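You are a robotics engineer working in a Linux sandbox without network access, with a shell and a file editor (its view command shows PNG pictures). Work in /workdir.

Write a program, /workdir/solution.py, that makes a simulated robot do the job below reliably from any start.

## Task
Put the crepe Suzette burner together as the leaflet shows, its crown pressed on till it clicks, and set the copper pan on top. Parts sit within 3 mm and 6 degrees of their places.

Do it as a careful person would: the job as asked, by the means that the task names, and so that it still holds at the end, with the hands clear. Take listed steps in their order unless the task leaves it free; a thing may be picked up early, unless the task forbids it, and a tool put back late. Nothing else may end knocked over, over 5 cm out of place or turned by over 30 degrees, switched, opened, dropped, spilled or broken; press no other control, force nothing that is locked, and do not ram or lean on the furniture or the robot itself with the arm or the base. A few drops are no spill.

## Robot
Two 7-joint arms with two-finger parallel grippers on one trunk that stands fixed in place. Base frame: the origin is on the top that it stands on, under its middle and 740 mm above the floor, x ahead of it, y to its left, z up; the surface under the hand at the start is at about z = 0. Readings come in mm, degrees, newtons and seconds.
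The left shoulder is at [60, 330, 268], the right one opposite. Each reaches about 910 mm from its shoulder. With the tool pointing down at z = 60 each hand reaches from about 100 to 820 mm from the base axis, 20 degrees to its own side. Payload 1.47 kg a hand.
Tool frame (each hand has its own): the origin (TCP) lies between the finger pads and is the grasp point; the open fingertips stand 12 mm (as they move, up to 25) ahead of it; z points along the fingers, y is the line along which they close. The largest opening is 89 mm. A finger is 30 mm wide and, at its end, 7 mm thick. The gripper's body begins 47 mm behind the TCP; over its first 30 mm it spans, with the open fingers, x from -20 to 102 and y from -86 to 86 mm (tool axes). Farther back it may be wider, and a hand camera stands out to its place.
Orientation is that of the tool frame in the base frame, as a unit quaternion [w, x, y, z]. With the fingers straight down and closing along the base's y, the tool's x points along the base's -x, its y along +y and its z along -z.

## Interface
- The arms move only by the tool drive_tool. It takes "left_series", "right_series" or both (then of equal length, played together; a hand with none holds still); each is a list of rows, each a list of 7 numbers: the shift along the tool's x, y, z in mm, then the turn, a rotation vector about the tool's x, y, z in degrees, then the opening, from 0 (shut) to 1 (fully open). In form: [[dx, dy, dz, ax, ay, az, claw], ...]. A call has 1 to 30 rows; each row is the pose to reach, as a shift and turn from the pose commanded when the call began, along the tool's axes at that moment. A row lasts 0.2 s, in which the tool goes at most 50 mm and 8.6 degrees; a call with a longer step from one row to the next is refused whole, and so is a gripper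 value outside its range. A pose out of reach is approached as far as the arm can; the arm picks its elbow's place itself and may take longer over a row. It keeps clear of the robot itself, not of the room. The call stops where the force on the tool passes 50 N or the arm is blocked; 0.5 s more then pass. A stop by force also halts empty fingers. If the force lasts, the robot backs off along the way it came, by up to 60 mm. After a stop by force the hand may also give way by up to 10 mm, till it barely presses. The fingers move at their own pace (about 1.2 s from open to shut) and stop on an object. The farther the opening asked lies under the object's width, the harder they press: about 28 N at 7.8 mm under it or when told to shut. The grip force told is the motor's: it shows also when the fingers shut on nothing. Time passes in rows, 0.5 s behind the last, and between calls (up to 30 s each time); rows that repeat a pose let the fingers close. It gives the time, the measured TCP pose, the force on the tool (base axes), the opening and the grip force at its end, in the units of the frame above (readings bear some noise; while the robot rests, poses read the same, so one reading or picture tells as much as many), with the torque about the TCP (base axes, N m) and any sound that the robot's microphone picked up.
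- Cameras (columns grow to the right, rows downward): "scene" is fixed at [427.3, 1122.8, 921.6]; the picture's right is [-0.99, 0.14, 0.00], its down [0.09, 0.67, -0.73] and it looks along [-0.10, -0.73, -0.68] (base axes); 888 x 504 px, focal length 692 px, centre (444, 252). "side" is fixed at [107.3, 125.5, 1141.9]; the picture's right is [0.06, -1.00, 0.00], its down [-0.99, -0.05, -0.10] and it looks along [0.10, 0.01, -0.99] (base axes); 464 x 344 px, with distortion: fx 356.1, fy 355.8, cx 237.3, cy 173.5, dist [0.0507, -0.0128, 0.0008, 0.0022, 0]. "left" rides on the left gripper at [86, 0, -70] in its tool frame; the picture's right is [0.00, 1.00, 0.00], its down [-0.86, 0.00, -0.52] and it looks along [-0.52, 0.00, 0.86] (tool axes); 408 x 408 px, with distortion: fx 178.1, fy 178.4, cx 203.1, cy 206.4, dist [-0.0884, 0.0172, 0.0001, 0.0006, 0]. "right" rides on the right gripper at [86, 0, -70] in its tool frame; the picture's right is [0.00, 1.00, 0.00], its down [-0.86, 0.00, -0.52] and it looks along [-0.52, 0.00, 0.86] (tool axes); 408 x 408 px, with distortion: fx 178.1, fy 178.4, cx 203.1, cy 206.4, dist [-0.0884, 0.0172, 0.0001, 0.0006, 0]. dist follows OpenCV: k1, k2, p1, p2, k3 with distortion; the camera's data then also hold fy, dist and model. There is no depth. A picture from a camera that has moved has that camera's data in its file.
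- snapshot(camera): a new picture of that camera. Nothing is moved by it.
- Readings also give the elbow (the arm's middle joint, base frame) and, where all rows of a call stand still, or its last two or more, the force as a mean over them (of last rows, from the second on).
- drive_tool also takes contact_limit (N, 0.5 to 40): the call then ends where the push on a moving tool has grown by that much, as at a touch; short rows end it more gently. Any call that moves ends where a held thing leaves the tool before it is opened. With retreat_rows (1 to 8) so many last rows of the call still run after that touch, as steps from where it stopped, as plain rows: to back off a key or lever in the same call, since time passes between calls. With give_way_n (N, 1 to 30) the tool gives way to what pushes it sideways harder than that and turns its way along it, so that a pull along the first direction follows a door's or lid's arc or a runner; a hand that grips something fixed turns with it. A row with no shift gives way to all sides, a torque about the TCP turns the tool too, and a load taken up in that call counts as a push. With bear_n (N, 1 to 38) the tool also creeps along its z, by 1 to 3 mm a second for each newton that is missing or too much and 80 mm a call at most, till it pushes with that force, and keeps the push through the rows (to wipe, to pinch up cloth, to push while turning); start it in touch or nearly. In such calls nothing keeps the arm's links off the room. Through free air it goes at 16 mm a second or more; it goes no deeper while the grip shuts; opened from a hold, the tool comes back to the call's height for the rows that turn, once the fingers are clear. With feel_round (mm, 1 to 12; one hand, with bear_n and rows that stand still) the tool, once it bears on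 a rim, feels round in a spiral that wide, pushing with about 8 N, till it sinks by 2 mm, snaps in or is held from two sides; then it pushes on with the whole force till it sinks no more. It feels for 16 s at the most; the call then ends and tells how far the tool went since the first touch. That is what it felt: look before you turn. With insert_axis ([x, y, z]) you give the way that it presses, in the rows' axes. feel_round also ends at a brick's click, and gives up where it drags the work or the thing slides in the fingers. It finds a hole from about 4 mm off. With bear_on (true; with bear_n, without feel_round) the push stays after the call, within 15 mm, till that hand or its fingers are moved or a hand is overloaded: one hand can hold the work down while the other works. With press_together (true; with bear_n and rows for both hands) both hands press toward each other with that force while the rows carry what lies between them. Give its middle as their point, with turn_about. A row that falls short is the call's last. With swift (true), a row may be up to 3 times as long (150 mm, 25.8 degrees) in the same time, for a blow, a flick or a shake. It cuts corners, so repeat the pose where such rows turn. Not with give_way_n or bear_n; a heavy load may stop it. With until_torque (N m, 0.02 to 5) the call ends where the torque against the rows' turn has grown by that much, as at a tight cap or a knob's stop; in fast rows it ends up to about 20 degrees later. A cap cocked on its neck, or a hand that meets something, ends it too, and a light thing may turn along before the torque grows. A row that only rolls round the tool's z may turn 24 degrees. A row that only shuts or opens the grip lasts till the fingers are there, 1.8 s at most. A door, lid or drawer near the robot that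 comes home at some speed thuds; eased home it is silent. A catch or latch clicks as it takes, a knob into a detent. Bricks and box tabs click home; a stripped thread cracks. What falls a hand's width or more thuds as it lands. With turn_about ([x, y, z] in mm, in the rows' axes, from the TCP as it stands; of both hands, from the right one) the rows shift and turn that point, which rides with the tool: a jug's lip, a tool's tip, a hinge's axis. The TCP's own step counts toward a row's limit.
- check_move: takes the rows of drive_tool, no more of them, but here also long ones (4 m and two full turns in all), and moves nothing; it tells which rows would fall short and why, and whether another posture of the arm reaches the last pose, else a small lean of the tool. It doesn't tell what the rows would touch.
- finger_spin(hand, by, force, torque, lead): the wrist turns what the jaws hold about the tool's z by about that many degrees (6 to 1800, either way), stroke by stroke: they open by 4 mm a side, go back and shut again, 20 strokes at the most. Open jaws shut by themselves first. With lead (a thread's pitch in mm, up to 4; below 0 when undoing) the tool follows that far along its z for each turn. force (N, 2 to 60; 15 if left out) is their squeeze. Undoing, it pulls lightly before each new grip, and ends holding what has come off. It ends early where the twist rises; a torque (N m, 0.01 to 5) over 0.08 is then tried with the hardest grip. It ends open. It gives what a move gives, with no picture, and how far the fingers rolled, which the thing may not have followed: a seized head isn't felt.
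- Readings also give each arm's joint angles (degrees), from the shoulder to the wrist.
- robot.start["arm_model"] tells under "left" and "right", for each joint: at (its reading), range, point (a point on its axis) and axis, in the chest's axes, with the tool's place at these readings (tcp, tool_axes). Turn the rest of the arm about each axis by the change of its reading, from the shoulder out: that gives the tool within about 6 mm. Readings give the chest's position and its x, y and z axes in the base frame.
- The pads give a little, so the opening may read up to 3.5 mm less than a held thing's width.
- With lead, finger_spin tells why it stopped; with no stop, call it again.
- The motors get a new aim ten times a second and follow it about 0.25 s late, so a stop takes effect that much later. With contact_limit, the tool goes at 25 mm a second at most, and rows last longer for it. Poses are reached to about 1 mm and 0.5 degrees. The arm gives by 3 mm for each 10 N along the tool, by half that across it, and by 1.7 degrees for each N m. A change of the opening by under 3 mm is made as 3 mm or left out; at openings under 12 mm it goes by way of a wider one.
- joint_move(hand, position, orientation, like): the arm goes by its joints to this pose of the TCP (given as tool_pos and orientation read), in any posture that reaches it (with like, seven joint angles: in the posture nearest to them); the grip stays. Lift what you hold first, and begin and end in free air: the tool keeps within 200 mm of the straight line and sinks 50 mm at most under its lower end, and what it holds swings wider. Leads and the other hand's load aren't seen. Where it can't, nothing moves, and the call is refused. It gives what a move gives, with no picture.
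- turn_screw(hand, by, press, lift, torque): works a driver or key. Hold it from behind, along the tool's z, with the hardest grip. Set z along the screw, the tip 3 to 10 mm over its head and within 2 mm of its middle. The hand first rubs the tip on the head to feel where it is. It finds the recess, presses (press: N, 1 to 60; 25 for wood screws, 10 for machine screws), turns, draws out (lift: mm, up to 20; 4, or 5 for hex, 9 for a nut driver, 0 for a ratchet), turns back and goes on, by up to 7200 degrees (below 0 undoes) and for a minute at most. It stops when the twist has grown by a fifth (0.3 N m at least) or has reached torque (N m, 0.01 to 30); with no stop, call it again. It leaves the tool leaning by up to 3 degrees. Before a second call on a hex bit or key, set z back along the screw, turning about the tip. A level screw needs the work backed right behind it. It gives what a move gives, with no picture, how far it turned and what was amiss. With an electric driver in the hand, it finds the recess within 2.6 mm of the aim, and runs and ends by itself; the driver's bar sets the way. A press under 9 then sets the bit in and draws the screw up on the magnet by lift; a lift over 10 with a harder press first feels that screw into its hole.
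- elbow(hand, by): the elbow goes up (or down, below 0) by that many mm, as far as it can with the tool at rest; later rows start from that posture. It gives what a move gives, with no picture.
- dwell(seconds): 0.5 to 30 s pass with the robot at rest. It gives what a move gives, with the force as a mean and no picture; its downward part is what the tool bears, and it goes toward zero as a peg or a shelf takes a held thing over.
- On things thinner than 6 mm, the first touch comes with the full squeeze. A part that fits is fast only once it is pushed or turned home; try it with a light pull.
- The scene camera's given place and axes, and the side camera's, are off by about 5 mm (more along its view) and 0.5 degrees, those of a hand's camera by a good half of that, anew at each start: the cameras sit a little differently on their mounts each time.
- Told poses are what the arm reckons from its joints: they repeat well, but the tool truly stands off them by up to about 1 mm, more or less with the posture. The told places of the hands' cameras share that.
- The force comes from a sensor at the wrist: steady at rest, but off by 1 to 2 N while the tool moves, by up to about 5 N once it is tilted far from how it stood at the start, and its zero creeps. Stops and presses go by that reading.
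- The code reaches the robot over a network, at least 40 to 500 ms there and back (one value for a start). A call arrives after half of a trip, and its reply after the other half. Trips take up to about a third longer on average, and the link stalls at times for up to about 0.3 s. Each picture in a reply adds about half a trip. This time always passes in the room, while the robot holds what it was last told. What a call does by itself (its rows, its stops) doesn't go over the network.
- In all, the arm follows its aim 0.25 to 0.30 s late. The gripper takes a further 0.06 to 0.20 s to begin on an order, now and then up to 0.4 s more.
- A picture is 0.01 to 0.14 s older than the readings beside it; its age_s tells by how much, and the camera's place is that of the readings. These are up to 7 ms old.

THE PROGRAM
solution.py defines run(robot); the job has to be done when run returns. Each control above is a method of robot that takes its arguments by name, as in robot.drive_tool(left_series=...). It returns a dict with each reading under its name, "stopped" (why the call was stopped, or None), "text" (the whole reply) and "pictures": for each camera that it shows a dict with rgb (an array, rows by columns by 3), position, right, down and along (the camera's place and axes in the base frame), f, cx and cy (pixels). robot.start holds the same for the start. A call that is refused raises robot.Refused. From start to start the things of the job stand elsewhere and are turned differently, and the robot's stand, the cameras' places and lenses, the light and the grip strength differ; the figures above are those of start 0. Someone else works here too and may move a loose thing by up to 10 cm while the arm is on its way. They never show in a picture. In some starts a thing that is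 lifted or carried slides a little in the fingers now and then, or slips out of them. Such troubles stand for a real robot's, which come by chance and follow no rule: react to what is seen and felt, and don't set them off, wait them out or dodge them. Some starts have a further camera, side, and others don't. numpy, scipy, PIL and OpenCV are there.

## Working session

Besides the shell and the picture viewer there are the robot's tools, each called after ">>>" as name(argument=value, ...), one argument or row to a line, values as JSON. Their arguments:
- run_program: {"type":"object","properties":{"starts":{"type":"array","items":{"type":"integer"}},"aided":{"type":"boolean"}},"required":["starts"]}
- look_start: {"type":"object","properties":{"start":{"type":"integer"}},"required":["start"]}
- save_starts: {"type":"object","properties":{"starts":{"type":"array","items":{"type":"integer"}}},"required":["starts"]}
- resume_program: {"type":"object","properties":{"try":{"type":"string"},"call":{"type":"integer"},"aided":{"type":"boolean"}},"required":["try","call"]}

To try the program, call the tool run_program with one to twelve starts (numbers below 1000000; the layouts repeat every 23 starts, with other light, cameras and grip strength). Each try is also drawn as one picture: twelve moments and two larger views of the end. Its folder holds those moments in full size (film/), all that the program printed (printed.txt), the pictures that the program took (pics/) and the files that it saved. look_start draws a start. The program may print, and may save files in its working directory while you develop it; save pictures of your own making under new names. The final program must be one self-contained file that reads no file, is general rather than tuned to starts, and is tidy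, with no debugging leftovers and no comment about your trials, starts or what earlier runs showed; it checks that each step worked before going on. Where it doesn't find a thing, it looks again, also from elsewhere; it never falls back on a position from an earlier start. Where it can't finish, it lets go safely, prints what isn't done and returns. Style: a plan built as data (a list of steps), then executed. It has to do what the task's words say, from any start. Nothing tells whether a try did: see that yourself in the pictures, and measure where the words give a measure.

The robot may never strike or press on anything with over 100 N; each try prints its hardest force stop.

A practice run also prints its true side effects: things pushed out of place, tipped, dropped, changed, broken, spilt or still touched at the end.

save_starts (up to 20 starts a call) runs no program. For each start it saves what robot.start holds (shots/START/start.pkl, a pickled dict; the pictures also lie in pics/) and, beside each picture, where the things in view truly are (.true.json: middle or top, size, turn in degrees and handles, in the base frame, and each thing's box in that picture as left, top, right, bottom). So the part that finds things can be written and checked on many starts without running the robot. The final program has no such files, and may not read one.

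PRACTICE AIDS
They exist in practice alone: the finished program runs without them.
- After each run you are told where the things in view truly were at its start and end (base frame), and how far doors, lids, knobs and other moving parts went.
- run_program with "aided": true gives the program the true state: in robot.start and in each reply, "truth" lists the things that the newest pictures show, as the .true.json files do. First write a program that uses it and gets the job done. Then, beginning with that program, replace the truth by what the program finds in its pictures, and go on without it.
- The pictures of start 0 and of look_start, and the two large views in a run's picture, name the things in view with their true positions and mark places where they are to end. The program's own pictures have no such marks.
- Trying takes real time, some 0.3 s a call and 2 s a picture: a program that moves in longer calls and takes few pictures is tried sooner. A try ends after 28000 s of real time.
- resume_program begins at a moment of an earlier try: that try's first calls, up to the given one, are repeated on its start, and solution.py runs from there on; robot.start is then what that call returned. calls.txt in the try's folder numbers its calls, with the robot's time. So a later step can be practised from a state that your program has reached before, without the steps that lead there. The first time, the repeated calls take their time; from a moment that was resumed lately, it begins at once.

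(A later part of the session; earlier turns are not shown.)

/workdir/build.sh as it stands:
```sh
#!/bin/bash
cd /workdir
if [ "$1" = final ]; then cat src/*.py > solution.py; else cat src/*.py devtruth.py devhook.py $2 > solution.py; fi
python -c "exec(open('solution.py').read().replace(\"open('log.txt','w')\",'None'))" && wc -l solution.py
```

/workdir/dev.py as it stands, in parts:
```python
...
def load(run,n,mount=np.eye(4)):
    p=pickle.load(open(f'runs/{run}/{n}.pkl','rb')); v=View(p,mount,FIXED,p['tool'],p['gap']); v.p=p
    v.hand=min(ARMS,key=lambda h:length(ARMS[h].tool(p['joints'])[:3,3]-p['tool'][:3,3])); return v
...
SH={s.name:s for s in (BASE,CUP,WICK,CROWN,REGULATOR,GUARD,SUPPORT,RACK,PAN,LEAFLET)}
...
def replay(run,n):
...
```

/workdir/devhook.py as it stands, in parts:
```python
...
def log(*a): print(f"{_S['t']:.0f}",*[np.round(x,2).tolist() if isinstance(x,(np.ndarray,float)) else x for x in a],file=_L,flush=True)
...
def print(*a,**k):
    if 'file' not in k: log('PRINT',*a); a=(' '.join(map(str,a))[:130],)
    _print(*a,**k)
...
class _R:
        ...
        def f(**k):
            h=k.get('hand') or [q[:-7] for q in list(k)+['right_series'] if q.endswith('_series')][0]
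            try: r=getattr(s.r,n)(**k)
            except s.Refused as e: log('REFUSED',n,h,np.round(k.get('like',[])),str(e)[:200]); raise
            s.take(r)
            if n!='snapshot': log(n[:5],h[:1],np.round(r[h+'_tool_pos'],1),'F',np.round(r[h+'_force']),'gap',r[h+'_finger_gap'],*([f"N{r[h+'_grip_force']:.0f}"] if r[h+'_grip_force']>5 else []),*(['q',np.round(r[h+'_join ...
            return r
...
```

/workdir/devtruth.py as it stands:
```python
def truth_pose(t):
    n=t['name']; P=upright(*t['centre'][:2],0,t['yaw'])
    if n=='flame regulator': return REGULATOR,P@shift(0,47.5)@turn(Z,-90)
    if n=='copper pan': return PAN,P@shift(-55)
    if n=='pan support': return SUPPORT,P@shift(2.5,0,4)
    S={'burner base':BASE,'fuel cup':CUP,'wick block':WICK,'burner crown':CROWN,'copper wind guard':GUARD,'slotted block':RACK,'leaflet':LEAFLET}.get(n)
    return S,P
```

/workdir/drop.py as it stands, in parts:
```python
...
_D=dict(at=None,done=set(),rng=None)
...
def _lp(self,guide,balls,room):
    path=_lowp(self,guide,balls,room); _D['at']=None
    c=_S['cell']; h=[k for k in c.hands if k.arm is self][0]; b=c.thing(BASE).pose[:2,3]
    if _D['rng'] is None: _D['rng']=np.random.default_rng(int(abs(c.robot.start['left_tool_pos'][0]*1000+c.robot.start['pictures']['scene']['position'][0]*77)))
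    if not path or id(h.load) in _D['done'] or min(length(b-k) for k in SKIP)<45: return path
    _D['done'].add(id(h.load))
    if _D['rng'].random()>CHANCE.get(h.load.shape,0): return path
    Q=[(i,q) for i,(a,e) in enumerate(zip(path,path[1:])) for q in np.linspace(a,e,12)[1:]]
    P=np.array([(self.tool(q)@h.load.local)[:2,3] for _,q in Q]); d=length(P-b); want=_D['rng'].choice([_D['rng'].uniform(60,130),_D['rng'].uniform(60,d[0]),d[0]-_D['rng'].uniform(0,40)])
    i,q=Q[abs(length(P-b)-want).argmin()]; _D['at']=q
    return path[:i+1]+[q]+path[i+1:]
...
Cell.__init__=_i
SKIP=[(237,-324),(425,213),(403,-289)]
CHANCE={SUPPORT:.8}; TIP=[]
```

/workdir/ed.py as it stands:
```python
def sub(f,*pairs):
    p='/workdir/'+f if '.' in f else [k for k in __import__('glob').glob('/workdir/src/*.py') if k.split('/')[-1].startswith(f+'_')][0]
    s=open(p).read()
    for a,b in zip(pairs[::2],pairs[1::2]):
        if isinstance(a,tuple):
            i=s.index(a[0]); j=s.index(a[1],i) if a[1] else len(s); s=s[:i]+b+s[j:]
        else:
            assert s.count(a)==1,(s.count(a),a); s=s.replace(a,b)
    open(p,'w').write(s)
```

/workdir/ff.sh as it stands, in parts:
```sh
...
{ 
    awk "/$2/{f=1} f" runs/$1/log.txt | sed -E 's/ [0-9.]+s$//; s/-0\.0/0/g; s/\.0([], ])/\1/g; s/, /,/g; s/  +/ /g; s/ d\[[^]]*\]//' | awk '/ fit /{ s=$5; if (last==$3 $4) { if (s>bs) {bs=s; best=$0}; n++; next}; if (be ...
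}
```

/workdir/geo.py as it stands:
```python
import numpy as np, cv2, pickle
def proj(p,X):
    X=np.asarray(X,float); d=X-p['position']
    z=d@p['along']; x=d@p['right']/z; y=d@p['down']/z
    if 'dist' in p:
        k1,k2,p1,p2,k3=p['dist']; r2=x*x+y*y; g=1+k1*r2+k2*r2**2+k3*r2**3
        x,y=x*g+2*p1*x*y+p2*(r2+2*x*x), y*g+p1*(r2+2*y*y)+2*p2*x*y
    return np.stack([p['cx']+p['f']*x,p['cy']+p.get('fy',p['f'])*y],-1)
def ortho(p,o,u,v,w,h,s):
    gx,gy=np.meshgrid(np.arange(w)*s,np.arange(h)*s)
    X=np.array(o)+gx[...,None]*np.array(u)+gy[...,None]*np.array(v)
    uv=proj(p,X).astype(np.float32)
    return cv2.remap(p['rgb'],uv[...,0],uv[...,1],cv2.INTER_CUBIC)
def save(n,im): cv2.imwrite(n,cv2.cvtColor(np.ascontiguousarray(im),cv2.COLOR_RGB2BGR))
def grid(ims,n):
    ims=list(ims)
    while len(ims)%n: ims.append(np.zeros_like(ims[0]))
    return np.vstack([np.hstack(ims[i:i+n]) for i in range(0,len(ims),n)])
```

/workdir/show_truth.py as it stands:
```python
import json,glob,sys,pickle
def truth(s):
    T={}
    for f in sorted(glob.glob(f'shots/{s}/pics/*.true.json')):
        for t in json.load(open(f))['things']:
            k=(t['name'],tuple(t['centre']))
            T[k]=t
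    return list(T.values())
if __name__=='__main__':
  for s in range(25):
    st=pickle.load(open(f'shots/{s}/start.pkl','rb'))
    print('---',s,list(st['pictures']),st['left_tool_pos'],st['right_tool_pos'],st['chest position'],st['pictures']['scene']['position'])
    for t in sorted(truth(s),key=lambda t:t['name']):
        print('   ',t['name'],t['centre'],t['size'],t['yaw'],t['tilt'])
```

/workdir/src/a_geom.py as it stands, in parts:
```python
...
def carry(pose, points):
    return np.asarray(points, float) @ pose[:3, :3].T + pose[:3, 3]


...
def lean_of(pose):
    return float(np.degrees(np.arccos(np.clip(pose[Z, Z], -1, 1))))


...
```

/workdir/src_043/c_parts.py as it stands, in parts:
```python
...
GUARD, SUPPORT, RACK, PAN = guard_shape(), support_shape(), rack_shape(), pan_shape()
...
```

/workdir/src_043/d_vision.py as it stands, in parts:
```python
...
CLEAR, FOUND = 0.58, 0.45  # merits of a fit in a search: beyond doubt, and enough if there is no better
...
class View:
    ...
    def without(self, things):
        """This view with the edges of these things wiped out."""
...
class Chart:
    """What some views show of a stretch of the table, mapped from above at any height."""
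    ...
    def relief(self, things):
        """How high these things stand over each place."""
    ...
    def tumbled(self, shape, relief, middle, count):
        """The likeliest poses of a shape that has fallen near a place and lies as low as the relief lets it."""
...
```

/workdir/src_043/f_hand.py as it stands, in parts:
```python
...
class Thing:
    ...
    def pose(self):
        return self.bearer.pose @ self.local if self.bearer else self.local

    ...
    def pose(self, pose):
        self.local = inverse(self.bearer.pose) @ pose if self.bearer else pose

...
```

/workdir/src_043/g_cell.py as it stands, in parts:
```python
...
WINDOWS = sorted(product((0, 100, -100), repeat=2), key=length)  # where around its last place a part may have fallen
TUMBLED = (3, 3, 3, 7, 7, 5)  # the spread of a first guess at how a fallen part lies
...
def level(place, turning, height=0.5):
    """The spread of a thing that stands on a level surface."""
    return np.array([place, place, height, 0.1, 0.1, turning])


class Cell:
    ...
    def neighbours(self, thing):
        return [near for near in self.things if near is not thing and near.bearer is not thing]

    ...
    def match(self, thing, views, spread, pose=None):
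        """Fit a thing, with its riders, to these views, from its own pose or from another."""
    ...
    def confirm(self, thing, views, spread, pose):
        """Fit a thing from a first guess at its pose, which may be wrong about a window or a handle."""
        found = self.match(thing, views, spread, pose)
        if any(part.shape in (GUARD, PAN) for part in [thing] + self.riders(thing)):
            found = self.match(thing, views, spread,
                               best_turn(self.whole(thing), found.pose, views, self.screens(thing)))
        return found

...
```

```bash
cd /workdir && grep -vE "^[0-9]+ (joint|drive)|plain|held" runs/048_start117/log.txt | awk '!/ fit /||/s0\.[4-9]/' | sed -E 's/ [0-9.]+s$//; s/-0\.0/0/g; s/\.0([], ])/\1/g; s/, /,/g; s/  +/ /g; s/ d\[[^]]*\]//' | cut -c1-110 | head -75
```

```text
291 ===== set the wind guard over them
291 PRINT set the wind guard over them: the wind guard is not where it was
297 cand guard l0.85 [272,122] err[-2 -2 z0.0/0 y126 t0.0/0]
297 fit guard v[1,2] s0.72 e863 err[-1.4 -0.7 z-0.4/0 y119.6 t0.0/0]
297 fit guard v[1,2] s0.78 e904 err[-1.4 -0.7 z-0.4/0 y-0.3 t0.0/0]
297 fit guard v[1,2] s0.78 e906 err[-1.4 -0.6 z-0.4/0 y-0.3 t0.1/0]
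297 fit guard v[1,2] s0.77 e906 err[-1.3 -0.7 z-0.3/0 y-0.2 t0.0/0]
297 fit guard v[1,2] s0.77 e907 err[-1.3 -0.7 z-0.4/0 y-0.3 t0.0/0]
297 fit guard v[1,2] s0.76 e904 err[-1.3 -0.8 z-0.3/0 y-0.3 t0.0/0]
313 PRINT set the wind guard over them: the wind guard is not where it was
320 cand guard l0.87 [256.59,179.38] err[-0.4 -0.6 z0.0/0 y124 t0.0/0]
320 fit guard v[6,7] s0.74 e1005 err[-0.5 -0.9 z-0.3/0 y120 t0.1/0]
320 fit guard v[6,7] s0.80 e1036 err[-0.5 -1 z-0.2/0 y-0.2 t0.0/0]
320 fit guard v[6,7] s0.64 e1001 err[-0.6 -1.1 z-0.2/0 y102 t0.0/0]
320 fit guard v[6,7] s0.80 e1036 err[-0.5 -1 z-0.3/0 y-0.2 t0.0/0]
320 fit guard v[6,7] s0.80 e1037 err[-0.5 -1 z-0.1/0 y-0.2 t0.1/0]
320 fit guard v[6,7] s0.80 e1036 err[-0.6 -0.7 z-0.4/0 y-0.1 t0.2/0]
320 fit guard v[6,7] s0.80 e1037 err[-0.5 -1 z-0.2/0 y-0.2 t0.1/0]
338 fit guard v[8,9,10] s0.82 e1606 err[-0.8 -1.2 z0/0 y-0.2 t0.1/0]
338 fit guard v[8,9,10] s0.82 e1606 err[-0.8 -1.2 z0/0 y-0.2 t0.1/0]
338 fit guard v[8,9,10] s0.74 e1593 err[-0.8 -1.2 z0/0 y119.9 t0.1/0]
338 fit guard v[8,9,10] s0.76 e1591 err[-0.7 -1.2 z0/0 y-120.1 t0.1/0]
338 ===== take the wind guard off the burner
338 ===== see whether the fitted parts still sit right
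352 fit base v[11,12,13] s0.51 e4022 err[-1.1 -1.3 z-0.2/0 y0.2 t0.1/0]
360 cand base l0.80 [419.92,217.67] err[-1.1 0.7 z0.0/0 y6 t0.0/0]
360 fit base v[14,15] s0.69 e1437 err[-0.5 -0.7 z0.1/0 y-0.2 t0.0/0]
360 fit base v[14,15] s0.69 e1435 err[-0.5 -0.7 z-0.1/0 y-0.2 t0.0/0]
374 fit base v[16,17,18] s0.73 e2753 err[-0.6 -1.3 z0.2/0 y-0.2 t0.1/0]
383 cand regulator l0.55 [434.95,378.29] err[19.4 172.2 z0.0/-1 y179.5 t0.0/38]
390 cand regulator l0.55 [436.95,376.29] err[21.4 170.2 z0.0/-1 y179.5 t0.0/38]
390 fit regulator v[19,20,21] s0.47 e913 err[0.8 -6.8 z72.8/-1 y1.1 t38.5/38]
390 fit regulator v[19,20,21] s0.47 e912 err[0.8 -6.8 z73.0/-1 y1.1 t38.5/38]
390 fit regulator v[19,20,21] s0.47 e913 err[0.8 -6.8 z72.6/-1 y1.1 t38.5/38]
390 fit regulator v[19,20,21] s0.47 e896 err[0.8 -6.6 z73.8/-1 y1.1 t38.6/38]
390 fit regulator v[19,20,21] s0.74 e915 err[0.8 -6.7 z73.3/-1 y1.1 t38.5/38]
390 ===== take the wind guard off the burner
390 ===== lay the regulator on the crown
390 --- choice left cost 2.13 grasp 0 tilt 0.0
422 fit regulator v[22] s0.86 e359 err[0.5 -6.9 z74.0/-1 y0.8 t38.6/38]
422 fit base v[22] s0.77 e674 err[-1 -0.9 z0.1/0 y0.1 t0.1/0]
422 fit guard v[22] s0.84 e531 err[-1.5 -0.5 z0.1/0 y-0.2 t0.1/0]
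422 fit block v[22] s0.75 e496 err[-0.1 0.9 z-0.1/0 y-0.4 t0.1/0]
426 fit regulator v[23] s0.86 e368 err[0.9 -7.4 z74.7/-1 y0.8 t38.8/38]
426 fit regulator v[22,23] s0.85 e730 err[0.8 -7.3 z74.6/-1 y0.8 t38.8/38]
431 fit regulator v[24] s0.61 e323 err[0.9 -7.5 z74.4/-1 y0.9 t38.9/38]
431 fit regulator v[24] s0.77 e319 err[1 -7.8 z74.4/-1 y0.8 t38.7/38]
431 fit regulator v[24] s0.77 e319 err[1 -7.8 z74.4/-1 y0.8 t38.7/38]
431 fit regulator v[24] s0.77 e319 err[1 -7.8 z74.4/-1 y0.8 t38.7/38]
431 fit regulator v[24] s0.78 e312 err[1 -7.8 z74.4/-1 y0.5 t38.7/38]
431 fit regulator v[24] s0.78 e319 err[1 -7.8 z74.4/-1 y0.9 t38.7/38]
433 fit regulator v[25] s0.79 e320 err[0.6 -7.1 z102.8/27 y0.8 t38.7/38]
433 fit regulator v[25] s0.78 e320 err[0.6 -7.1 z102.8/27 y0.8 t38.7/38]
433 fit regulator v[25] s0.79 e320 err[0.6 -7.2 z102.8/27 y0.8 t38.7/38]
433 fit regulator v[25] s0.78 e320 err[0.6 -7.1 z102.8/27 y0.9 t38.7/38]
433 fit regulator v[25] s0.78 e319 err[0.6 -7.2 z102.8/27 y0.7 t38.7/38]
433 fit regulator v[25] s0.79 e320 err[0.6 -7.2 z102.8/27 y0.9 t38.7/38]
440 fit regulator v[26] s0.86 e308 err[0.3 -2.1 z115.0/114 y-0.4 t0.3/1]
440 fit regulator v[26] s0.87 e308 err[0.3 -2.1 z115.0/114 y-0.4 t0.2/1]
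440 fit regulator v[26] s0.87 e308 err[0.3 -2.1 z115.0/114 y-0.4 t0.2/1]
440 fit regulator v[26] s0.88 e305 err[0.3 -2.1 z115.0/114 y-0.3 t0.3/1]
440 fit regulator v[26] s0.88 e308 err[0.3 -2.1 z115.1/114 y-0.4 t0.1/1]
440 fit regulator v[26] s0.87 e308 err[0.3 -2.1 z115.1/114 y-0.4 t0.2/1]
440 fit base v[26] s0.87 e535 err[-0.2 -1.2 z0.1/0 y-0.1 t0.1/0]
443 fit regulator v[27] s0.86 e309 err[-0.1 -2 z91.6/91 y0 t0.2/0]
443 fit regulator v[27] s0.86 e309 err[-0.1 -2.1 z91.7/91 y0 t0.3/0]
443 fit regulator v[27] s0.86 e309 err[-0.1 -2.1 z91.7/91 y0 t0.3/0]
443 fit regulator v[27] s0.86 e306 err[-0.1 -2.1 z91.7/91 y0 t0.4/0]
443 fit regulator v[27] s0.87 e309 err[-0.1 -2.1 z91.7/91 y-0.1 t0.4/0]
443 fit regulator v[27] s0.86 e309 err[-0.1 -2.1 z91.7/91 y0 t0.3/0]
443 fit base v[27] s0.87 e567 err[-0.3 -1.5 z0/0 y-0.3 t0.0/0]
447 fit regulator v[28] s0.89 e309 err[0 -2.1 z64.5/64 y-0.8 t0.4/0]
447 fit regulator v[28] s0.89 e309 err[0 -2.1 z64.8/64 y-0.8 t0.6/0]
447 fit regulator v[28] s0.89 e307 err[0 -2.2 z64.8/64 y-0.8 t0.6/0]
447 fit regulator v[28] s0.47 e112 err[0 -4.7 z55.9/64 y-1.1 t3.1/0]
```

```bash
cd /workdir && python - <<'E'
from ed import sub
sub('drop.py',"want=_D['rng'].choice([_D['rng'].uniform(60,130),_D['rng'].uniform(60,d[0]),d[0]-_D['rng'].uniform(0,40)])","want=_D['rng'].uniform(*WANT[h.load.shape])",
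"SKIP=[(237,-324),(425,213),(403,-289)]\nCHANCE={SUPPORT:.8}; TIP=[]","SKIP=[(9999,9999)]\nCHANCE={GUARD:.6,PAN:1}; TIP=[]; WANT={GUARD:(20,150),PAN:(20,170),SUPPORT:(20,110)}")
E
./build.sh dev drop.py
```

```text
2538 solution.py
```

>>> run_program(
  starts=[46,48,49,51,53,54],
  aided=true,
)

```text
start 46: the program ran to its end; ended at 839 s after 329 calls; force stops 0; side effects: none; picture: runs/049_start46/film.png
truly, at the start (base frame, mm): burner base middle [194.0, 187.0, 36.0], turned 8.0 degrees; fuel cup middle [195.0, 392.0, 18.0], turned -125.0 degrees; wick block middle [484.0, 403.0, 27.0], turned 21.0 degrees; flame regulator middle [446.0, 162.0, 8.0], turned -18.0 degrees; copper wind guard middle [138.0, -127.0, 42.0], turned 14.0 degrees; pan support middle [323.0, 493.0, 29.0], turned -92.0 degrees; pan support middle [368.0, 492.0, 29.0], turned -92.0 degrees; pan support middle [413.0, 490.0, 29.0], turned -92.0 degrees; copper pan middle [480.0, -332.0, 22.0], turned -15.0 degrees; burner crown middle [390.0, 322.0, 7.0], turned -42.0 degrees; leaflet middle [665.0, 36.0, 133.0], turned -90.0 degrees; slotted block middle [368.0, 490.0, 8.0], turned -92.0 degrees; can of fruit middle [707.0, -370.0, 58.0], turned -96.0 degrees
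truly, at the end (base frame, mm): burner base middle [194.0, 187.0, 36.0], turned 8.0 degrees; fuel cup middle [193.0, 187.0, 42.0], turned -177.0 degrees; flame regulator middle [201.0, 139.0, 75.0], turned 10.0 degrees; copper wind guard middle [495.0, 266.0, 60.0], turned -112.0 degrees; pan support middle [323.0, 493.0, 29.0], turned -92.0 degrees; pan support middle [368.0, 492.0, 29.0], turned -92.0 degrees; pan support middle [413.0, 490.0, 29.0], turned -92.0 degrees; copper pan middle [480.0, -332.0, 22.0], turned -15.0 degrees; burner crown middle [193.0, 187.0, 57.0], turned -65.0 degrees; slotted block middle [368.0, 490.0, 8.0], turned -92.0 degrees
set the wind guard over them: the wind guard is not where it was
take the wind guard off the burner: the fingers have missed the wind guard
take the wind guard off the burner: the fingers have missed the wind guard
take the wind guard off the burner: the fingers have missed the wind guard
take the wind guard off the burner: the wind guard is not where it was
take the wind guard off the burner: the wind guard is not where it was
take the wind guard off the burner: the wind guard is not where it was
take the wind guard off the burner: no hand can reach it
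Not done: set the wind guard over them; see which way the pan supports face; set pan support 1 in its notch; set pan support 2 in

start 48: the program ran to its end; ended at 556 s after 303 calls; force stops 0; side effects: none; picture: runs/049_start48/film.png
truly, at the start (base frame, mm): burner base middle [425.0, 213.0, 36.0], turned -13.0 degrees; fuel cup middle [40.0, 453.0, 18.0], turned 40.0 degrees; wick block middle [261.0, 478.0, 27.0], turned -125.0 degrees; flame regulator middle [193.0, 348.0, 8.0], turned 19.0 degrees; copper wind guard middle [178.0, -4.0, 42.0], turned -109.0 degrees; pan support middle [380.0, 414.0, 29.0], turned -63.0 degrees; pan support middle [420.0, 434.0, 29.0], turned -63.0 degrees; pan support middle [460.0, 455.0, 29.0], turned -63.0 degrees; copper pan middle [494.0, -253.0, 22.0], turned -68.0 degrees; burner crown middle [429.0, 557.0, 7.0], turned -174.0 degrees; slotted block middle [421.0, 432.0, 8.0], turned -63.0 degrees; leaflet middle [643.0, 171.0, 133.0], turned -91.0 degrees
truly, at the end (base frame, mm): burner base middle [426.0, 213.0, 36.0], turned -13.0 degrees; fuel cup middle [426.0, 212.0, 42.0], turned -48.0 degrees; wick block middle [426.0, 212.0, 55.0], turned -137.0 degrees; flame regulator middle [415.0, 167.0, 72.0], turned -13.0 degrees; copper wind guard middle [426.0, 213.0, 58.0], turned -13.0 degrees; pan support middle [373.0, 196.0, 95.0], turned -163.0 degrees; pan support middle [440.0, 268.0, 95.0], turned 77.0 degrees; pan support middle [468.0, 174.0, 95.0], turned -43.0 degrees; copper pan middle [494.0, -253.0, 22.0], turned -68.0 degrees; burner crown middle [426.0, 212.0, 57.0], turned 130.0 degrees; leaflet middle [643.0, 171.0, 133.0], turned -91.0 degrees; slotted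 block middle [420.0, 432.0, 8.0], turned -63.0 degrees
set the wind guard over them: the wind guard is not where it was
path(guide, balls, room))
                          ~~~~~~~~~~~~^^^^^^^^^^^^^^^^^^^^
  File "solution.py", line 2516, in _lp
    if _D['rng'].random()>CHANCE.get(h.load.shape,0): return path
                                     ^^^^^^^^^^^^
AttributeError: 'NoneType' object has no attribute 'shape'

start 49: the program ran to its end; ended at 694 s after 299 calls; force stops 0; side effects: none; picture: runs/049_start49/film.png
truly, at the start (base frame, mm): burner base middle [254.0, 267.0, 36.0], turned -163.0 degrees; fuel cup middle [459.0, 190.0, 18.0], turned 117.0 degrees; wick block middle [302.0, 613.0, 27.0], turned 63.0 degrees; flame regulator middle [480.0, 327.0, 8.0], turned 150.0 degrees; copper wind guard middle [315.0, 61.0, 42.0], turned -1.0 degrees; pan support middle [291.0, 442.0, 29.0], turned -102.0 degrees; pan support middle [335.0, 433.0, 29.0], turned -102.0 degrees; pan support middle [379.0, 423.0, 29.0], turned -102.0 degrees; copper pan middle [499.0, -277.0, 22.0], turned -87.0 degrees; burner crown middle [143.0, 485.0, 7.0], turned 177.0 degrees; leaflet middle [661.0, 150.0, 133.0], turned -90.0 degrees
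truly, at the end (base frame, mm): burner base middle [254.0, 267.0, 36.0], turned -163.0 degrees; fuel cup middle [253.0, 267.0, 42.0], turned 120.0 degrees; wick block middle [252.0, 267.0, 55.0], turned 8.0 degrees; flame regulator middle [239.0, 313.0, 72.0], turned -164.0 degrees; copper wind guard middle [347.0, 170.0, 60.0], turned -117.0 degrees; pan support middle [291.0, 442.0, 29.0], turned -102.0 degrees; pan support middle [335.0, 433.0, 29.0], turned -102.0 degrees; pan support middle [379.0, 423.0, 29.0], turned -102.0 degrees; copper pan middle [499.0, -277.0, 22.0], turned -87.0 degrees; burner crown middle [253.0, 267.0, 57.0], turned 150.0 degrees; slotted block middle [334.0, 431.0, 8.0], turned -102.0 degrees
set the wind guard over them: the wind guard is not where it was
take the wind guard off the burner: the fingers have missed the wind guard
take the wind guard off the burner: the fingers have missed the wind guard
take the wind guard off the burner: the wind guard is not where it was
take the wind guard off the burner: the fingers have missed the wind guard
take the wind guard off the burner: the fingers have missed the wind guard
take the wind guard off the burner: the fingers have missed the wind guard
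take the wind guard off the burner: the wind guard is not where it was
Not done: set the wind guard over them; see which way the pan supports face; set pan support 1 in its notch; set pan support 2 in

start 51: the program ran to its end; ended at 668 s after 384 calls; force stops 0; side effects: none; picture: runs/049_start51/film.png
truly, at the start (base frame, mm): burner base middle [245.0, -195.0, 36.0], turned -90.0 degrees; fuel cup middle [32.0, -124.0, 18.0], turned 78.0 degrees; wick block middle [312.0, 257.0, 27.0], turned 145.0 degrees; flame regulator middle [353.0, -3.0, 8.0], turned 113.0 degrees; copper wind guard middle [236.0, -383.0, 42.0], turned 86.0 degrees; pan support middle [241.0, 124.0, 29.0], turned -59.0 degrees; pan support middle [279.0, 147.0, 29.0], turned -59.0 degrees; pan support middle [318.0, 170.0, 29.0], turned -59.0 degrees; copper pan middle [199.0, -640.0, 22.0], turned 148.0 degrees; burner crown middle [172.0, -28.0, 7.0], turned -176.0 degrees; leaflet middle [567.0, -326.0, 133.0], turned -100.0 degrees; slotted block middle [280.0, 145.0, 8.0], turned -59.0 degrees; can of fruit middle [657.0, -720.0, 58.0], turned -96.0 degrees; bag of sugar middle [657.0, 320.0, 69.0], turned -100.0 degrees
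truly, at the end (base frame, mm): burner base middle [245.0, -195.0, 36.0], turned -90.0 degrees; fuel cup middle [245.0, -195.0, 42.0], turned 152.0 degrees; wick block middle [245.0, -195.0, 55.0], turned 176.0 degrees; flame regulator middle [198.0, -196.0, 72.0], turned -90.0 degrees; copper wind guard middle [246.0, -195.0, 58.0], turned -90.0 degrees; pan support middle [217.0, -147.0, 95.0], turned 120.0 degrees; pan support middle [302.0, -195.0, 95.0], turned 1.0 degrees; pan support middle [218.0, -244.0, 95.0], turned -119.0 degrees; copper pan middle [199.0, -640.0, 22.0], turned 148.0 degrees; burner crown middle [245.0, -195.0, 57.0], turned -178.0 degrees; slotted block middle [280.0, 145.0, 8.0], turned -59.0 degrees; leaflet middle [567.0, -326.0, 133.0], turned -100.0 degrees
set the wind guard over them: the wind guard is not where it was
path(guide, balls, room))
                          ~~~~~~~~~~~~^^^^^^^^^^^^^^^^^^^^
  File "solution.py", line 2516, in _lp
    if _D['rng'].random()>CHANCE.get(h.load.shape,0): return path
                                     ^^^^^^^^^^^^
AttributeError: 'NoneType' object has no attribute 'shape'

start 53: the program ran to its end; ended at 465 s after 268 calls; force stops 0; side effects: none; picture: runs/049_start53/film.png
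truly, at the start (base frame, mm): burner base middle [379.0, 211.0, 36.0], turned -24.0 degrees; fuel cup middle [199.0, 617.0, 18.0], turned 147.0 degrees; wick block middle [376.0, 633.0, 27.0], turned -50.0 degrees; flame regulator middle [92.0, 467.0, 8.0], turned -151.0 degrees; copper wind guard middle [540.0, 6.0, 42.0], turned 174.0 degrees; pan support middle [315.0, 548.0, 29.0], turned -114.0 degrees; pan support middle [357.0, 530.0, 29.0], turned -114.0 degrees; pan support middle [398.0, 512.0, 29.0], turned -114.0 degrees; copper pan middle [435.0, -229.0, 22.0], turned 22.0 degrees; burner crown middle [520.0, 587.0, 7.0], turned -161.0 degrees; slotted block middle [356.0, 528.0, 8.0], turned -114.0 degrees; leaflet middle [639.0, 312.0, 133.0], turned -87.0 degrees; can of fruit middle [707.0, -270.0, 58.0], turned -96.0 degrees
truly, at the end (base frame, mm): burner base middle [379.0, 211.0, 36.0], turned -24.0 degrees; fuel cup middle [380.0, 211.0, 42.0], turned 16.0 degrees; wick block middle [379.0, 210.0, 55.0], turned -105.0 degrees; flame regulator middle [360.0, 166.0, 72.0], turned -23.0 degrees; copper wind guard middle [380.0, 211.0, 58.0], turned -24.0 degrees; pan support middle [324.0, 205.0, 95.0], turned -173.0 degrees; pan support middle [403.0, 262.0, 95.0], turned 66.0 degrees; pan support middle [413.0, 166.0, 95.0], turned -53.0 degrees; copper pan middle [435.0, -229.0, 22.0], turned 22.0 degrees; burner crown middle [380.0, 211.0, 57.0], turned 54.0 degrees; leaflet middle [639.0, 312.0, 133.0], turned -87.0 degrees; slotted block middle [355.0, 528.0, 8.0], turned -113.0 degrees
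path(guide, balls, room))
                          ~~~~~~~~~~~~^^^^^^^^^^^^^^^^^^^^
  File "solution.py", line 2516, in _lp
    if _D['rng'].random()>CHANCE.get(h.load.shape,0): return path
                                     ^^^^^^^^^^^^
AttributeError: 'NoneType' object has no attribute 'shape'

start 54: the program ran to its end; ended at 1463 s after 697 calls; force stops 0; side effects: none; picture: runs/049_start54/film.png
truly, at the start (base frame, mm): burner base middle [205.0, -108.0, 36.0], turned 35.0 degrees; fuel cup middle [0.0, 189.0, 18.0], turned 12.0 degrees; wick block middle [391.0, 310.0, 27.0], turned 110.0 degrees; flame regulator middle [429.0, -143.0, 8.0], turned -2.0 degrees; copper wind guard middle [210.0, -325.0, 42.0], turned 100.0 degrees; pan support middle [313.0, 172.0, 29.0], turned -118.0 degrees; pan support middle [353.0, 151.0, 29.0], turned -118.0 degrees; pan support middle [393.0, 130.0, 29.0], turned -118.0 degrees; copper pan middle [195.0, -559.0, 22.0], turned -163.0 degrees; burner crown middle [175.0, 109.0, 7.0], turned -131.0 degrees; leaflet middle [608.0, -210.0, 133.0], turned -91.0 degrees; slotted block middle [352.0, 149.0, 8.0], turned -118.0 degrees; can of fruit middle [657.0, -670.0, 58.0], turned -96.0 degrees
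truly, at the end (base frame, mm): burner base middle [205.0, -108.0, 36.0], turned 35.0 degrees; fuel cup middle [206.0, -108.0, 42.0], turned -17.0 degrees; wick block middle [205.0, -109.0, 55.0], turned 37.0 degrees; flame regulator middle [233.0, -147.0, 72.0], turned 36.0 degrees; copper wind guard middle [461.0, -387.0, 42.0], turned 23.0 degrees; pan support middle [313.0, 172.0, 29.0], turned -118.0 degrees; pan support middle [353.0, 151.0, 29.0], turned -118.0 degrees; pan support middle [393.0, 130.0, 29.0], turned -118.0 degrees; copper pan middle [195.0, -559.0, 22.0], turned -163.0 degrees; burner crown middle [206.0, -108.0, 57.0], turned -171.0 degrees
set the fuel cup in the base's ring: the fuel cup is not where it was
set the wind guard over them: the wind guard is not where it was
set the wind guard over them: the wind guard does not go in
set the wind guard over them: the wind guard does not go in
set the wind guard over them: the wind guard does not go in
set the wind guard over them: it does not show how the wind guard lies in the fingers
set the wind guard over them: the wind guard is not where it was
set the wind guard over them: the wind guard does not go in
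Not done: set the wind guard over them; see which way the pan supports face; set pan support 1 in its notch; set pan support 2 in
```

```bash
cd /workdir && python - <<'E'
from ed import sub
sub('drop.py',"if not path or id(h.load)","if not path or not h.load or id(h.load)")
E
cat > ev.sh <<'E'
#!/bin/bash
# ev.sh RUN from-pattern n : events with only good fits, duplicates squeezed
awk "/$2/{f=1} f" /workdir/runs/$1/log.txt | grep -vE "^[0-9]+ joint [^S]*$|plain|cand" | awk -v p="${4:-fit}" '{ if ($2=="fit") { k=$1 $3 $4; s=substr($5,2)+0; if (k!=key) { if (key!="") print line; key=k; best=-1 } if (s>best) {best=s; line=$0} } else { if (key!="") print line; key=""; print } }' | sed -E 's/ [0-9.]+s$//; s/-0\.0/0/g; s/\.0([], ])/\1/g; s/, /,/g; s/  +/ /g; s/ d\[[^]]*\]//' | cut -c1-120 | head -${3:-50}
E
chmod +x ev.sh; ./ev.sh 049_start46 DROP 42; echo; ./ev.sh 049_start49 DROP 30
```

```text
295 DROP wind guard [52.35,-40.63,108.55]
297 drive l [303.3,152.9,196] F [0,0,0] gap 20.7 
299 drive l [303.3,152.9,195.9] F [0,0,0] gap 0 N22 
299 PRINT set the wind guard over them: the wind guard is not where it was
308 fit guard v[62,63] s0.07 e679 err[-83.6 7.7 z0.2/-14 y161.2 t0.0/90]
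317 fit guard v[62,63,64] s0.08 e836 err[-33 -27.6 z0.1/0 y164.3 t0.0/90]
359 fit base v[65] s0.65 e746 err[-3.4 2.1 z0.0/0 y0.1 t0.6/0]
367 fit base v[66] s0.61 e942 err[1.6 -2.7 z-0.4/0 y-0.6 t0.2/0]
370 fit base v[67] s0.61 e950 err[1.6 -2.7 z-0.3/0 y-0.5 t0.1/0]
376 fit base v[68] s0.76 e680 err[-3 -2.7 z-0.2/0 y0.7 t0.3/0]
388 fit base v[69] s0.62 e955 err[1.4 -2.7 z-0.5/0 y-0.6 t0.3/0]
388 mount [2.74,-0.33,-0.12,-0.31,0.16,0.01] score 0.61 err[-0.3 0.3 z0.2/0 y-0.6 t0.1/0]
398 fit guard v[70,71] s0.17 e508 err[-39.3 -6.5 z-0.3/0 y158.3 t0.0/90]
409 fit guard v[70,71,72] s0.14 e814 err[-33.9 -23.2 z0/0 y162.8 t0.0/90]
471 fit guard v[73,74,75,76,77,78,79,80,81,82] s0.15 e2119 err[0.7 -8 z0.2/0 y165.7 t0.0/90]
500 fit guard v[83,84] s0.13 e1022 err[2.2 -4.1 z-0.1/0 y164.7 t0.0/90]
512 fit guard v[83,84,85] s0.11 e1504 err[1.8 -4.5 z-0.1/0 y164.1 t0.0/90]
556 fit guard v[86,87,88] s0.83 e1181 err[-14.1 38.6 z60.3/0 y0.5 t90.0/90]
556 ===== take the wind guard off the burner
556 --- choice left cost 2.39 grasp 85 tilt 0.0
559 drive l [464.9,236.9,176.1] F [0,0,0] gap 25.8 
566 fit guard v[89] s0.80 e230 err[-14.2 37.6 z60.2/0 y0.3 t90.0/90]
566 fit base v[89] s0.05 e12 err[7.3 -8.3 z0/0 y0.7 t0.1/0]
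571 drive l [446,139.3,146.5] F [0,-1,3] gap 25.5 STOP stopped in row 6 (left hand): the force on the tool changed 
571 fit guard v[90] s0.89 e328 err[-15.4 38 z60.8/0 y-0.3 t89.8/90]
571 fit guard v[89,90] s0.47 e554 err[-14.9 38.8 z59.9/0 y-1 t90.4/90]
573 drive l [445.3,138.3,146.2] F [0,-1,4] gap 25.2 STOP stopped in row 1 (left hand): the force on the tool changed 
575 drive l [463.2,145.3,156.3] F [0,0,0] gap 25.8 
575 PRINT take the wind guard off the burner: the fingers have missed the wind guard
575 --- choice right cost 3.87 grasp 75 tilt 0.0
577 drive l [463.8,145.8,221.1] F [0,0,0] gap 25.8 
585 drive r [202.4,-533.9,342.5] F [0,0,0] gap 25.5 
589 fit guard v[91] s0.90 e297 err[-16.6 38.2 z60.1/-3 y0 t90.2/90]
589 fit base v[91] s0.72 e240 err[-3.5 0.5 z0.5/0 y2 t0.1/0]
595 drive r [462.2,147.1,146.6] F [2,0,-2] gap 25.5 STOP stopped in row 6 (right hand): the force on the tool changed 
595 fit guard v[92] s0.83 e360 err[-15.7 38.1 z60.4/-3 y0 t90.2/90]
595 fit guard v[91,92] s0.82 e659 err[-15.8 38 z60.5/-3 y0 t90.2/90]
597 drive r [462.8,147,146.1] F [2,0,0] gap 25.2 STOP stopped in row 1 (right hand): the force on the tool changed 
598 drive r [460,145.7,146.4] F [2,1,0] gap 25.2 
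598 PRINT take the wind guard off the burner: the fingers have missed the wind guard
598 --- choice left cost 6.16 grasp 36 tilt 15.0
601 drive r [459.4,145.9,225.2] F [1,1,-4] gap 25.5 

375 DROP wind guard [51.01,-23.41,119.38]
377 drive r [288.7,189.3,203.2] F [0,0,0] gap 20.9 
378 drive r [288.7,189.3,203.1] F [0,0,0] gap 0 N20 
378 PRINT set the wind guard over them: the wind guard is not where it was
386 fit guard v[76,77] s0.09 e870 err[15.3 -8.7 z0.1/-4 y126.4 t0.0/90]
396 fit guard v[76,77,78] s0.09 e1200 err[5.3 -9.9 z-0.1/-2 y126.5 t0.0/90]
440 fit guard v[79,80] s0.15 e726 err[10.1 -4.9 z-0.1/-2 y129.4 t0.0/90]
451 fit guard v[79,80,81] s0.15 e1194 err[9.9 -4.9 z0.1/-2 y133.2 t0.0/90]
493 fit guard v[82,83,84] s0.73 e1248 err[-31.6 26.3 z59.6/-2 y0.2 t89.9/90]
493 ===== take the wind guard off the burner
493 --- choice right cost 3.8 grasp 6 tilt 15.0
503 drive r [202.4,-533.7,342.9] F [0,0,0] gap 26 
508 fit guard v[85] s0.84 e111 err[-33.6 27.7 z59.0/-2 y-178.5 t89.3/90]
508 fit base v[85] s0.58 e514 err[-1.4 0.9 z0.0/0 y0.2 t0.0/0]
512 drive r [346.6,71.3,126.1] F [0,0,0] gap 26 STOP stopped in row 4 (right hand): the force on the tool changed 
512 fit guard v[86] s0.50 e263 err[-34.6 23.8 z60.1/-9 y179.9 t89.4/90]
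512 fit guard v[85,86] s0.51 e375 err[-35.1 24 z60.2/-9 y179.5 t89.8/90]
514 drive r [346.6,71.5,123.4] F [0,0,0] gap 26 STOP stopped in row 1 (right hand): the force on the tool changed 
515 drive r [347.7,72,168.8] F [0,0,0] gap 26 
515 PRINT take the wind guard off the burner: the fingers have missed the wind guard
515 --- choice left cost 4.93 grasp 18 tilt 45.0
522 drive l [202.9,533.4,342.7] F [0,-1,0] gap 26 
528 fit guard v[87] s0.69 e129 err[-34.6 22.7 z59.1/-8 y-178.8 t89.2/90]
528 fit base v[87] s0.54 e616 err[-0.8 0.4 z-0.5/0 y-0.1 t0.0/0]
530 drive l [352,69.6,125.9] F [0,-1,0] gap 26 STOP stopped in row 2 (left hand): the force on the tool changed 
530 fit guard v[88] s0.60 e168 err[-34.7 23 z59.0/-8 y-178.6 t89.1/90]
530 fit guard v[87,88] s0.62 e297 err[-34.6 23.7 z58.8/-8 y-179.3 t89.1/90]
532 drive l [351.9,70.3,123.8] F [0,0,0] gap 26 STOP stopped in row 1 (left hand): the force on the tool changed 
534 drive l [341.8,54.1,158.6] F [0,0,-1] gap 26 
534 PRINT take the wind guard off the burner: the fingers have missed the wind guard
```

```bash
cd /workdir && sed -n 40,70p dev.py; cat devtruth.py; ./ev.sh 049_start54 DROP 44
```

```text
        if h.name==p['camera']: h.reading=p["tool"]; h.mount=p['mount']
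    for name,P,b in p['things']: c.things.append(Thing(SH[name],P))
    for t,(name,P,b) in zip(c.things,p['things']):
        if b=='hand': h=min(c.hands,key=lambda h:length((h.pose-P)[:3,3])); h.load=t; t.ride_on(h)
        elif b: t.ride_on(c.thing(SH[b]))
    v=c.view(p['camera'],p); v.p=p; return c,v
def true_of(v,shape,near=None):
    T=[(P,t) for t in v.p['truth'] for S,P in [truth_pose(t)] if S is shape]
    return T[0][0] if near is None else min(T,key=lambda k:length((k[0]-near)[:2,3]))[0]
def truth_pose(t):
    n=t['name']; P=upright(*t['centre'][:2],0,t['yaw'])
    if n=='flame regulator': return REGULATOR,P@shift(0,47.5)@turn(Z,-90)
    if n=='copper pan': return PAN,P@shift(-55)
    if n=='pan support': return SUPPORT,P@shift(2.5,0,4)
    S={'burner base':BASE,'fuel cup':CUP,'wick block':WICK,'burner crown':CROWN,'copper wind guard':GUARD,'slotted block':RACK,'leaflet':LEAFLET}.get(n)
    return S,P
377 DROP wind guard [10.23,-54.92,123.93]
379 drive l [274.4,-165.8,209.2] F [0,-1,1] gap 20.8 
381 drive l [274.4,-165.8,209.1] F [-1,-1,1] gap 0 N21 
381 PRINT set the wind guard over them: the wind guard is not where it was
389 fit guard v[70,71] s0.14 e443 err[-73 85.6 z0.0/0 y-29.4 t0.0/180]
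398 fit guard v[70,71,72] s0.09 e787 err[-88.1 72.6 z-0.1/0 y-17.7 t0.0/180]
443 fit guard v[73,74] s0.06 e507 err[-68.8 82.1 z0.1/0 y-27 t0.0/180]
451 fit guard v[73,74,75] s0.08 e901 err[-82.3 77.2 z0.0/0 y-15.2 t0.0/180]
514 fit guard v[76,77,78,79,80,81,82,83,84,85] s0.50 e1711 err[1.3 0.1 z-0.9/0 y-18.5 t0.0/180]
539 fit guard v[86,87] s0.77 e1004 err[0.7 -0.2 z-0.1/0 y-19 t0.1/180]
559 fit guard v[88,89,90] s0.49 e1879 err[0.8 -0.4 z0.2/0 y3.2 t0.1/180]
559 ===== take the wind guard off the burner
559 ===== see whether the fitted parts still sit right
582 fit base v[91,92,93] s0.58 e3798 err[0.7 -1.1 z0/0 y0.2 t0.0/0]
582 fit regulator v[91,92,93] s0.73 e1276 err[0 -1.2 z64.9/64 y0.4 t0.6/0]
582 SITS regulator False [-2.9,2.3,-0.2,0,0.1,-0.8]
591 fit base v[94,95] s0.78 e1326 err[0.4 -0.9 z-0.5/0 y0.3 t0.0/0]
608 fit base v[96,97,98] s0.72 e2645 err[0.6 -1 z0.0/0 y0.5 t0.0/0]
608 fit regulator v[96,97,98] s0.75 e1287 err[0.1 -1.1 z64.4/64 y0.6 t0.4/0]
608 SITS regulator False [-2.8,2.4,-0.7,0,0.1,-0.8]
608 ===== take the wind guard off the burner
608 ===== lay the regulator on the crown
608 --- choice left cost 3.05 grasp 0 tilt 0.0
615 drive l [200.4,-135.9,140] F [0,0,1] gap 35.8 
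624 fit base v[99] s0.82 e1091 err[0.5 -1 z-0.4/0 y0.2 t0.1/0]
628 drive l [261.3,-188.8,137] F [-1,0,0] gap 35.8 
628 fit regulator v[100] s0.83 e351 err[-0.4 -1.2 z64.1/64 y0.5 t0.1/0]
628 fit regulator v[99,100] s0.82 e684 err[-0.3 -1.2 z64.2/64 y0.5 t0.1/0]
632 drive l [261.3,-189.2,91.6] F [-1,0,1] gap 35.8 
634 drive l [261.4,-189.2,91.8] F [-1,0,0] gap 16 N26 
634 fit regulator v[101] s0.83 e334 err[-0.4 -1.3 z64.7/64 y0.2 t0.1/0]
634 held z 64.69 off [0.3,0.1,-0.5,0.1,0,-0.3]
636 drive l [262,-189.4,119.5] F [-1,0,0] gap 16 N25 
636 fit regulator v[102] s0.79 e309 err[0.2 -1.3 z92.2/92 y0.4 t0.2/0]
636 held z 92.1 off [0.3,-0.2,-0.5,0,0,-0.1]
639 fit regulator v[103] s0.82 e313 err[-0.1 -1.5 z115.0/115 y0.4 t0.2/0]
639 held z 114.93 off [0.3,-0.2,-0.5,0,0,-0.1]
639 fit base v[103] s0.84 e523 err[0.4 -1.2 z-0.1/0 y0.5 t0.1/0]
643 drive l [263,-191.7,118.2] F [0,0,0] gap 16 N26 
643 fit regulator v[104] s0.83 e310 err[-0.7 -1.4 z91.3/91 y0.4 t0.2/0]
643 held z 91.24 off [0.3,-0.3,-0.5,0,0,-0.1]
643 fit base v[104] s0.86 e550 err[0.4 -1 z0/0 y0.2 t0.0/0]
647 drive l [263.5,-192,91.1] F [-1,0,1] gap 16 N26 STOP stopped in row 12 (left hand): the force on the tool changed 
647 fit regulator v[105] s0.81 e308 err[-0.4 -1.2 z65.8/64 y0.2 t1.0/1]
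```

```bash
cd /workdir && cat > tg.py <<'E'
from dev import *
run=sys.argv[1]; ns=list(map(int,sys.argv[2].split(','))); shape=SH[sys.argv[3]]
R=[replay(run,n) for n in ns]; c=R[-1][0]; views=[v for _,v in R]
for v in views: print([(t['centre'],t['yaw'],t['tilt']) for t in v.p['truth'] if t['name'].endswith(shape.name)],v.pose[:3,3].round())
thing=[t for t in c.things if t.shape is shape and not t.bearer][0]; place=thing.pose[:2,3]; known=c.neighbours(thing); print('place',place)
chart=Chart([v.without(known) for v in views],place-330,place+330); relief=chart.relief(known)
for w in WINDOWS:
    t=time.time(); F=[c.confirm(thing,chart.views,TUMBLED,g) for g in chart.tumbled(shape,relief,place+w,12)]; b=max(F); f=c.match(thing,views,level(1,1),b.pose)
    print(w,f'{b.score:.2f} {f.score:.2f} m{f.merit:.2f}',carry(f.pose,shape.edges[:,:3]).mean(0).round(),round(lean_of(f.pose)),f'{time.time()-t:.0f}s',flush=True)
    if f.merit>CLEAR: break
save('o.png',np.hstack([v.rgb for v in views])) if 0 else cv2.imwrite('o.png',np.hstack([v.rgb[...,::-1] for v in views]))
E
python tg.py 049_start49 76,77,78 "wind guard"
```

```text
[([350.0, 147.0, 60.0], -129.0, 90)] [336. 270. 312.]
[([343.0, 139.0, 60.0], -129.0, 90)] [253. 266. 287.]
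[([347.0, 144.0, 60.0], -129.0, 90)] [301. 274. 372.]
place [304.11 244.59]
(0, 0) 0.19 0.26 m0.26 [266. 265.  69.] 17 19s
(0, 100) 0.22 0.28 m0.27 [346. 407.  71.] 110 17s
(0, -100) 0.37 0.37 m0.36 [350. 139.  64.] 91 26s
(100, 0) 0.18 0.18 m0.17 [423. 213.  52.] 83 24s
(-100, 0) 0.28 0.26 m0.26 [244. 270.  66.] 3 20s
(100, 100) 0.34 0.29 m0.28 [337. 422.  61.] 68 23s
(100, -100) 0.38 0.38 m0.37 [350. 141.  63.] 90 26s
(-100, 100) 0.22 0.15 m0.14 [185. 336.  72.] 109 13s
(-100, -100) 0.13 0.11 m0.10 [223. 167.  59.] 111 23s
```

View /workdir/o.png

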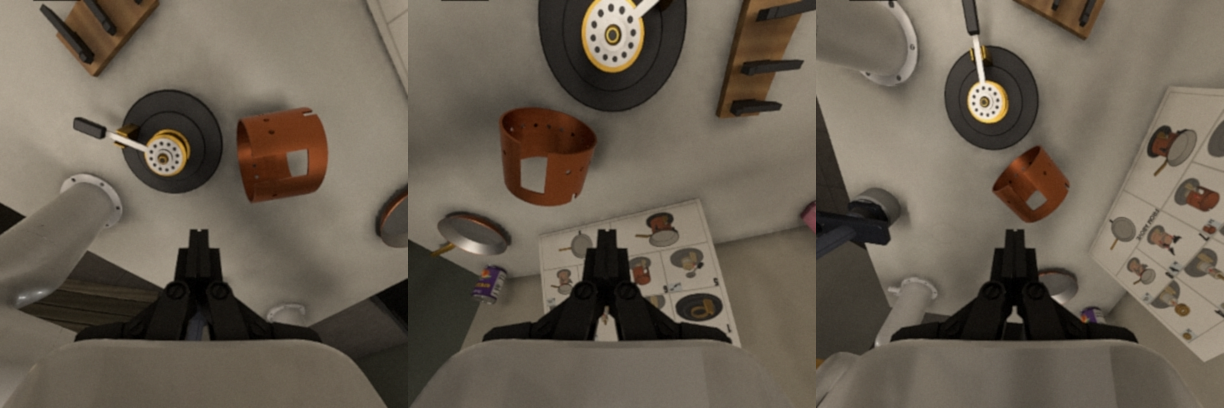

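```bash
cd /workdir && grep -hE "SITS|MISFIT" runs/049_start54/log.txt | cut -c1-150; grep -h SITS runs/049_start{48,51,53}/log.txt runs/047*/log.txt runs/048*/log.txt | awk '{print $3,$4,$5,$6}' | tr '\n' ';' | sed 's/pan //g'
```

```text
190 MISFIT cup [-0.1, -0.69, 0.09] err[1.5 0.1 z24.4/24.0 y0.0 t0.0/0] err[1.6 -0.3 z0.3/0.0 y0.1 t0.0/0]
190 SITS cup True [-0.7, -0.0, 0.1, 0.0, -0.0, -0.0]
244 MISFIT block [-0.3, -0.71, -0.16] err[0.3 -0.4 z28.0/28.0 y0.0 t0.0/0] err[0.7 -1.0 z0.2/0.0 y0.5 t0.0/0]
244 SITS block True [0.6, -0.5, -0.2, 0.0, -0.0, 0.0]
290 MISFIT crown [0.85, 0.83, -1.65] err[0.6 -0.7 z50.7/50.0 y0.0 t0.0/0] err[1.2 -0.2 z0.3/0.0 y0.0 t0.0/0]
290 SITS crown True [1.1, -0.4, -1.6, -0.0, 0.0, -0.0]
329 MISFIT regulator [0.27, 1.0, -0.68] err[0.8 -0.3 z64.6/65.0 y0.2 t0.0/0] err[1.6 0.0 z0.2/0.0 y0.1 t0.0/0]
329 SITS regulator True [-0.7, 0.8, -0.7, 0.0, 0.0, 0.2]
582 SITS regulator False [-2.9, 2.3, -0.2, 0.0, 0.1, -0.8]
608 SITS regulator False [-2.8, 2.4, -0.7, -0.0, 0.1, -0.8]
654 MISFIT regulator [0.72, 0.02, -0.44] err[-0.1 -1.3 z64.5/65.0 y0.1 t0.0/0] err[0.4 -1.0 z-0.0/0.0 y0.2 t0.0/0]
654 SITS regulator True [0.4, 0.6, -0.4, 0.0, -0.0, -0.0]
789 SITS regulator True [0.4, 0.7, -0.5, 0.0, 0.1, -0.1]
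917 SITS regulator True [0.4, 0.6, -0.4, 0.0, 0.1, -0.1]
1054 SITS regulator True [0.5, 0.7, -0.5, -0.0, 0.0, -0.1]
1266 MISFIT regulator [0.14, 0.82, -0.73] err[1.2 0.2 z64.8/65.0 y-0.3 t0.1/0] err[1.5 0.2 z0.6/0.0 y0.2 t0.0/0]
1266 SITS regulator True [-0.6, 0.6, -0.7, -0.0, 0.1, 0.5]
1352 SITS regulator True [-1.0, 0.6, -0.5, -0.0, 0.1, 0.6]
cup True [0.5, -0.3,;block True [0.3, -0.5,;crown True [-1.1, -0.0,;regulator True [-0.1, -0.7,;regulator True [-0.1, -0.8,;guard True [0.3, 0.4,;support True [0.8, -0.9,;support True [1.3, 0.5,;support True [0.3, 0.3,;cup True [0.5, -0.0,;block True [-0.1, -0.6,;crown True [-0.2, 0.0,;regulator True [-0.3, 0.4,;regulator False [2.7, -2.1,;regulator False [2.6, -2.1,;regulator True [0.7, -0.3,;guard True [0.2, 0.4,;support True [0.8, 0.2,;support True [0.2, -0.4,;support True [0.2, 0.1,;cup True [0.2, -0.6,;block True [0.9, -0.0,;crown True [-0.7, 0.8,;regulator True [0.5, -1.6,;guard True [0.9, -0.1,;support True [-0.0, -0.9,;support True [-0.8, -0.1,;support True [0.5, -1.2,;cup True [0.2, -0.2,;block True [0.4, -0.2,;crown True [-0.4, -0.6,;regulator True [-0.3, -0.2,;guard True [0.0, 0.3,;support True [0.5, -0.7,;support True [0.5, 0.9,;support True [0.1, 0.2,;True [1.1, -0.5,;regulator True [-0.4, 0.0,;guard True [0.1, 0.4,;
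```

```bash
cd /workdir && python - <<'E'
import pickle
for run,ns in (('049_start54',(66,93,110)),):
  for n in ns:
    p=pickle.load(open(f'runs/{run}/v{n}.pkl','rb'))
    print(n,[(t['name'].split()[-1],t['centre'][:2],t['yaw']) for t in p['truth'] if t['name'].split()[-1] in('base','cup','crown','regulator') or 'wick' in t['name']])
E
```

```text
66 [('base', [205.0, -108.0], 35.0), ('cup', [206.0, -108.0], -17.0), ('block', [205.0, -109.0], 37.0), ('regulator', [233.0, -147.0], 35.0), ('crown', [206.0, -108.0], -172.0)]
93 [('base', [205.0, -108.0], 35.0), ('cup', [206.0, -108.0], -17.0), ('block', [205.0, -107.0], 37.0), ('regulator', [232.0, -145.0], 34.0), ('crown', [206.0, -108.0], -171.0)]
110 [('base', [205.0, -108.0], 35.0), ('cup', [206.0, -108.0], -17.0), ('block', [206.0, -109.0], 37.0), ('regulator', [233.0, -148.0], 35.0), ('crown', [206.0, -108.0], -171.0)]
```

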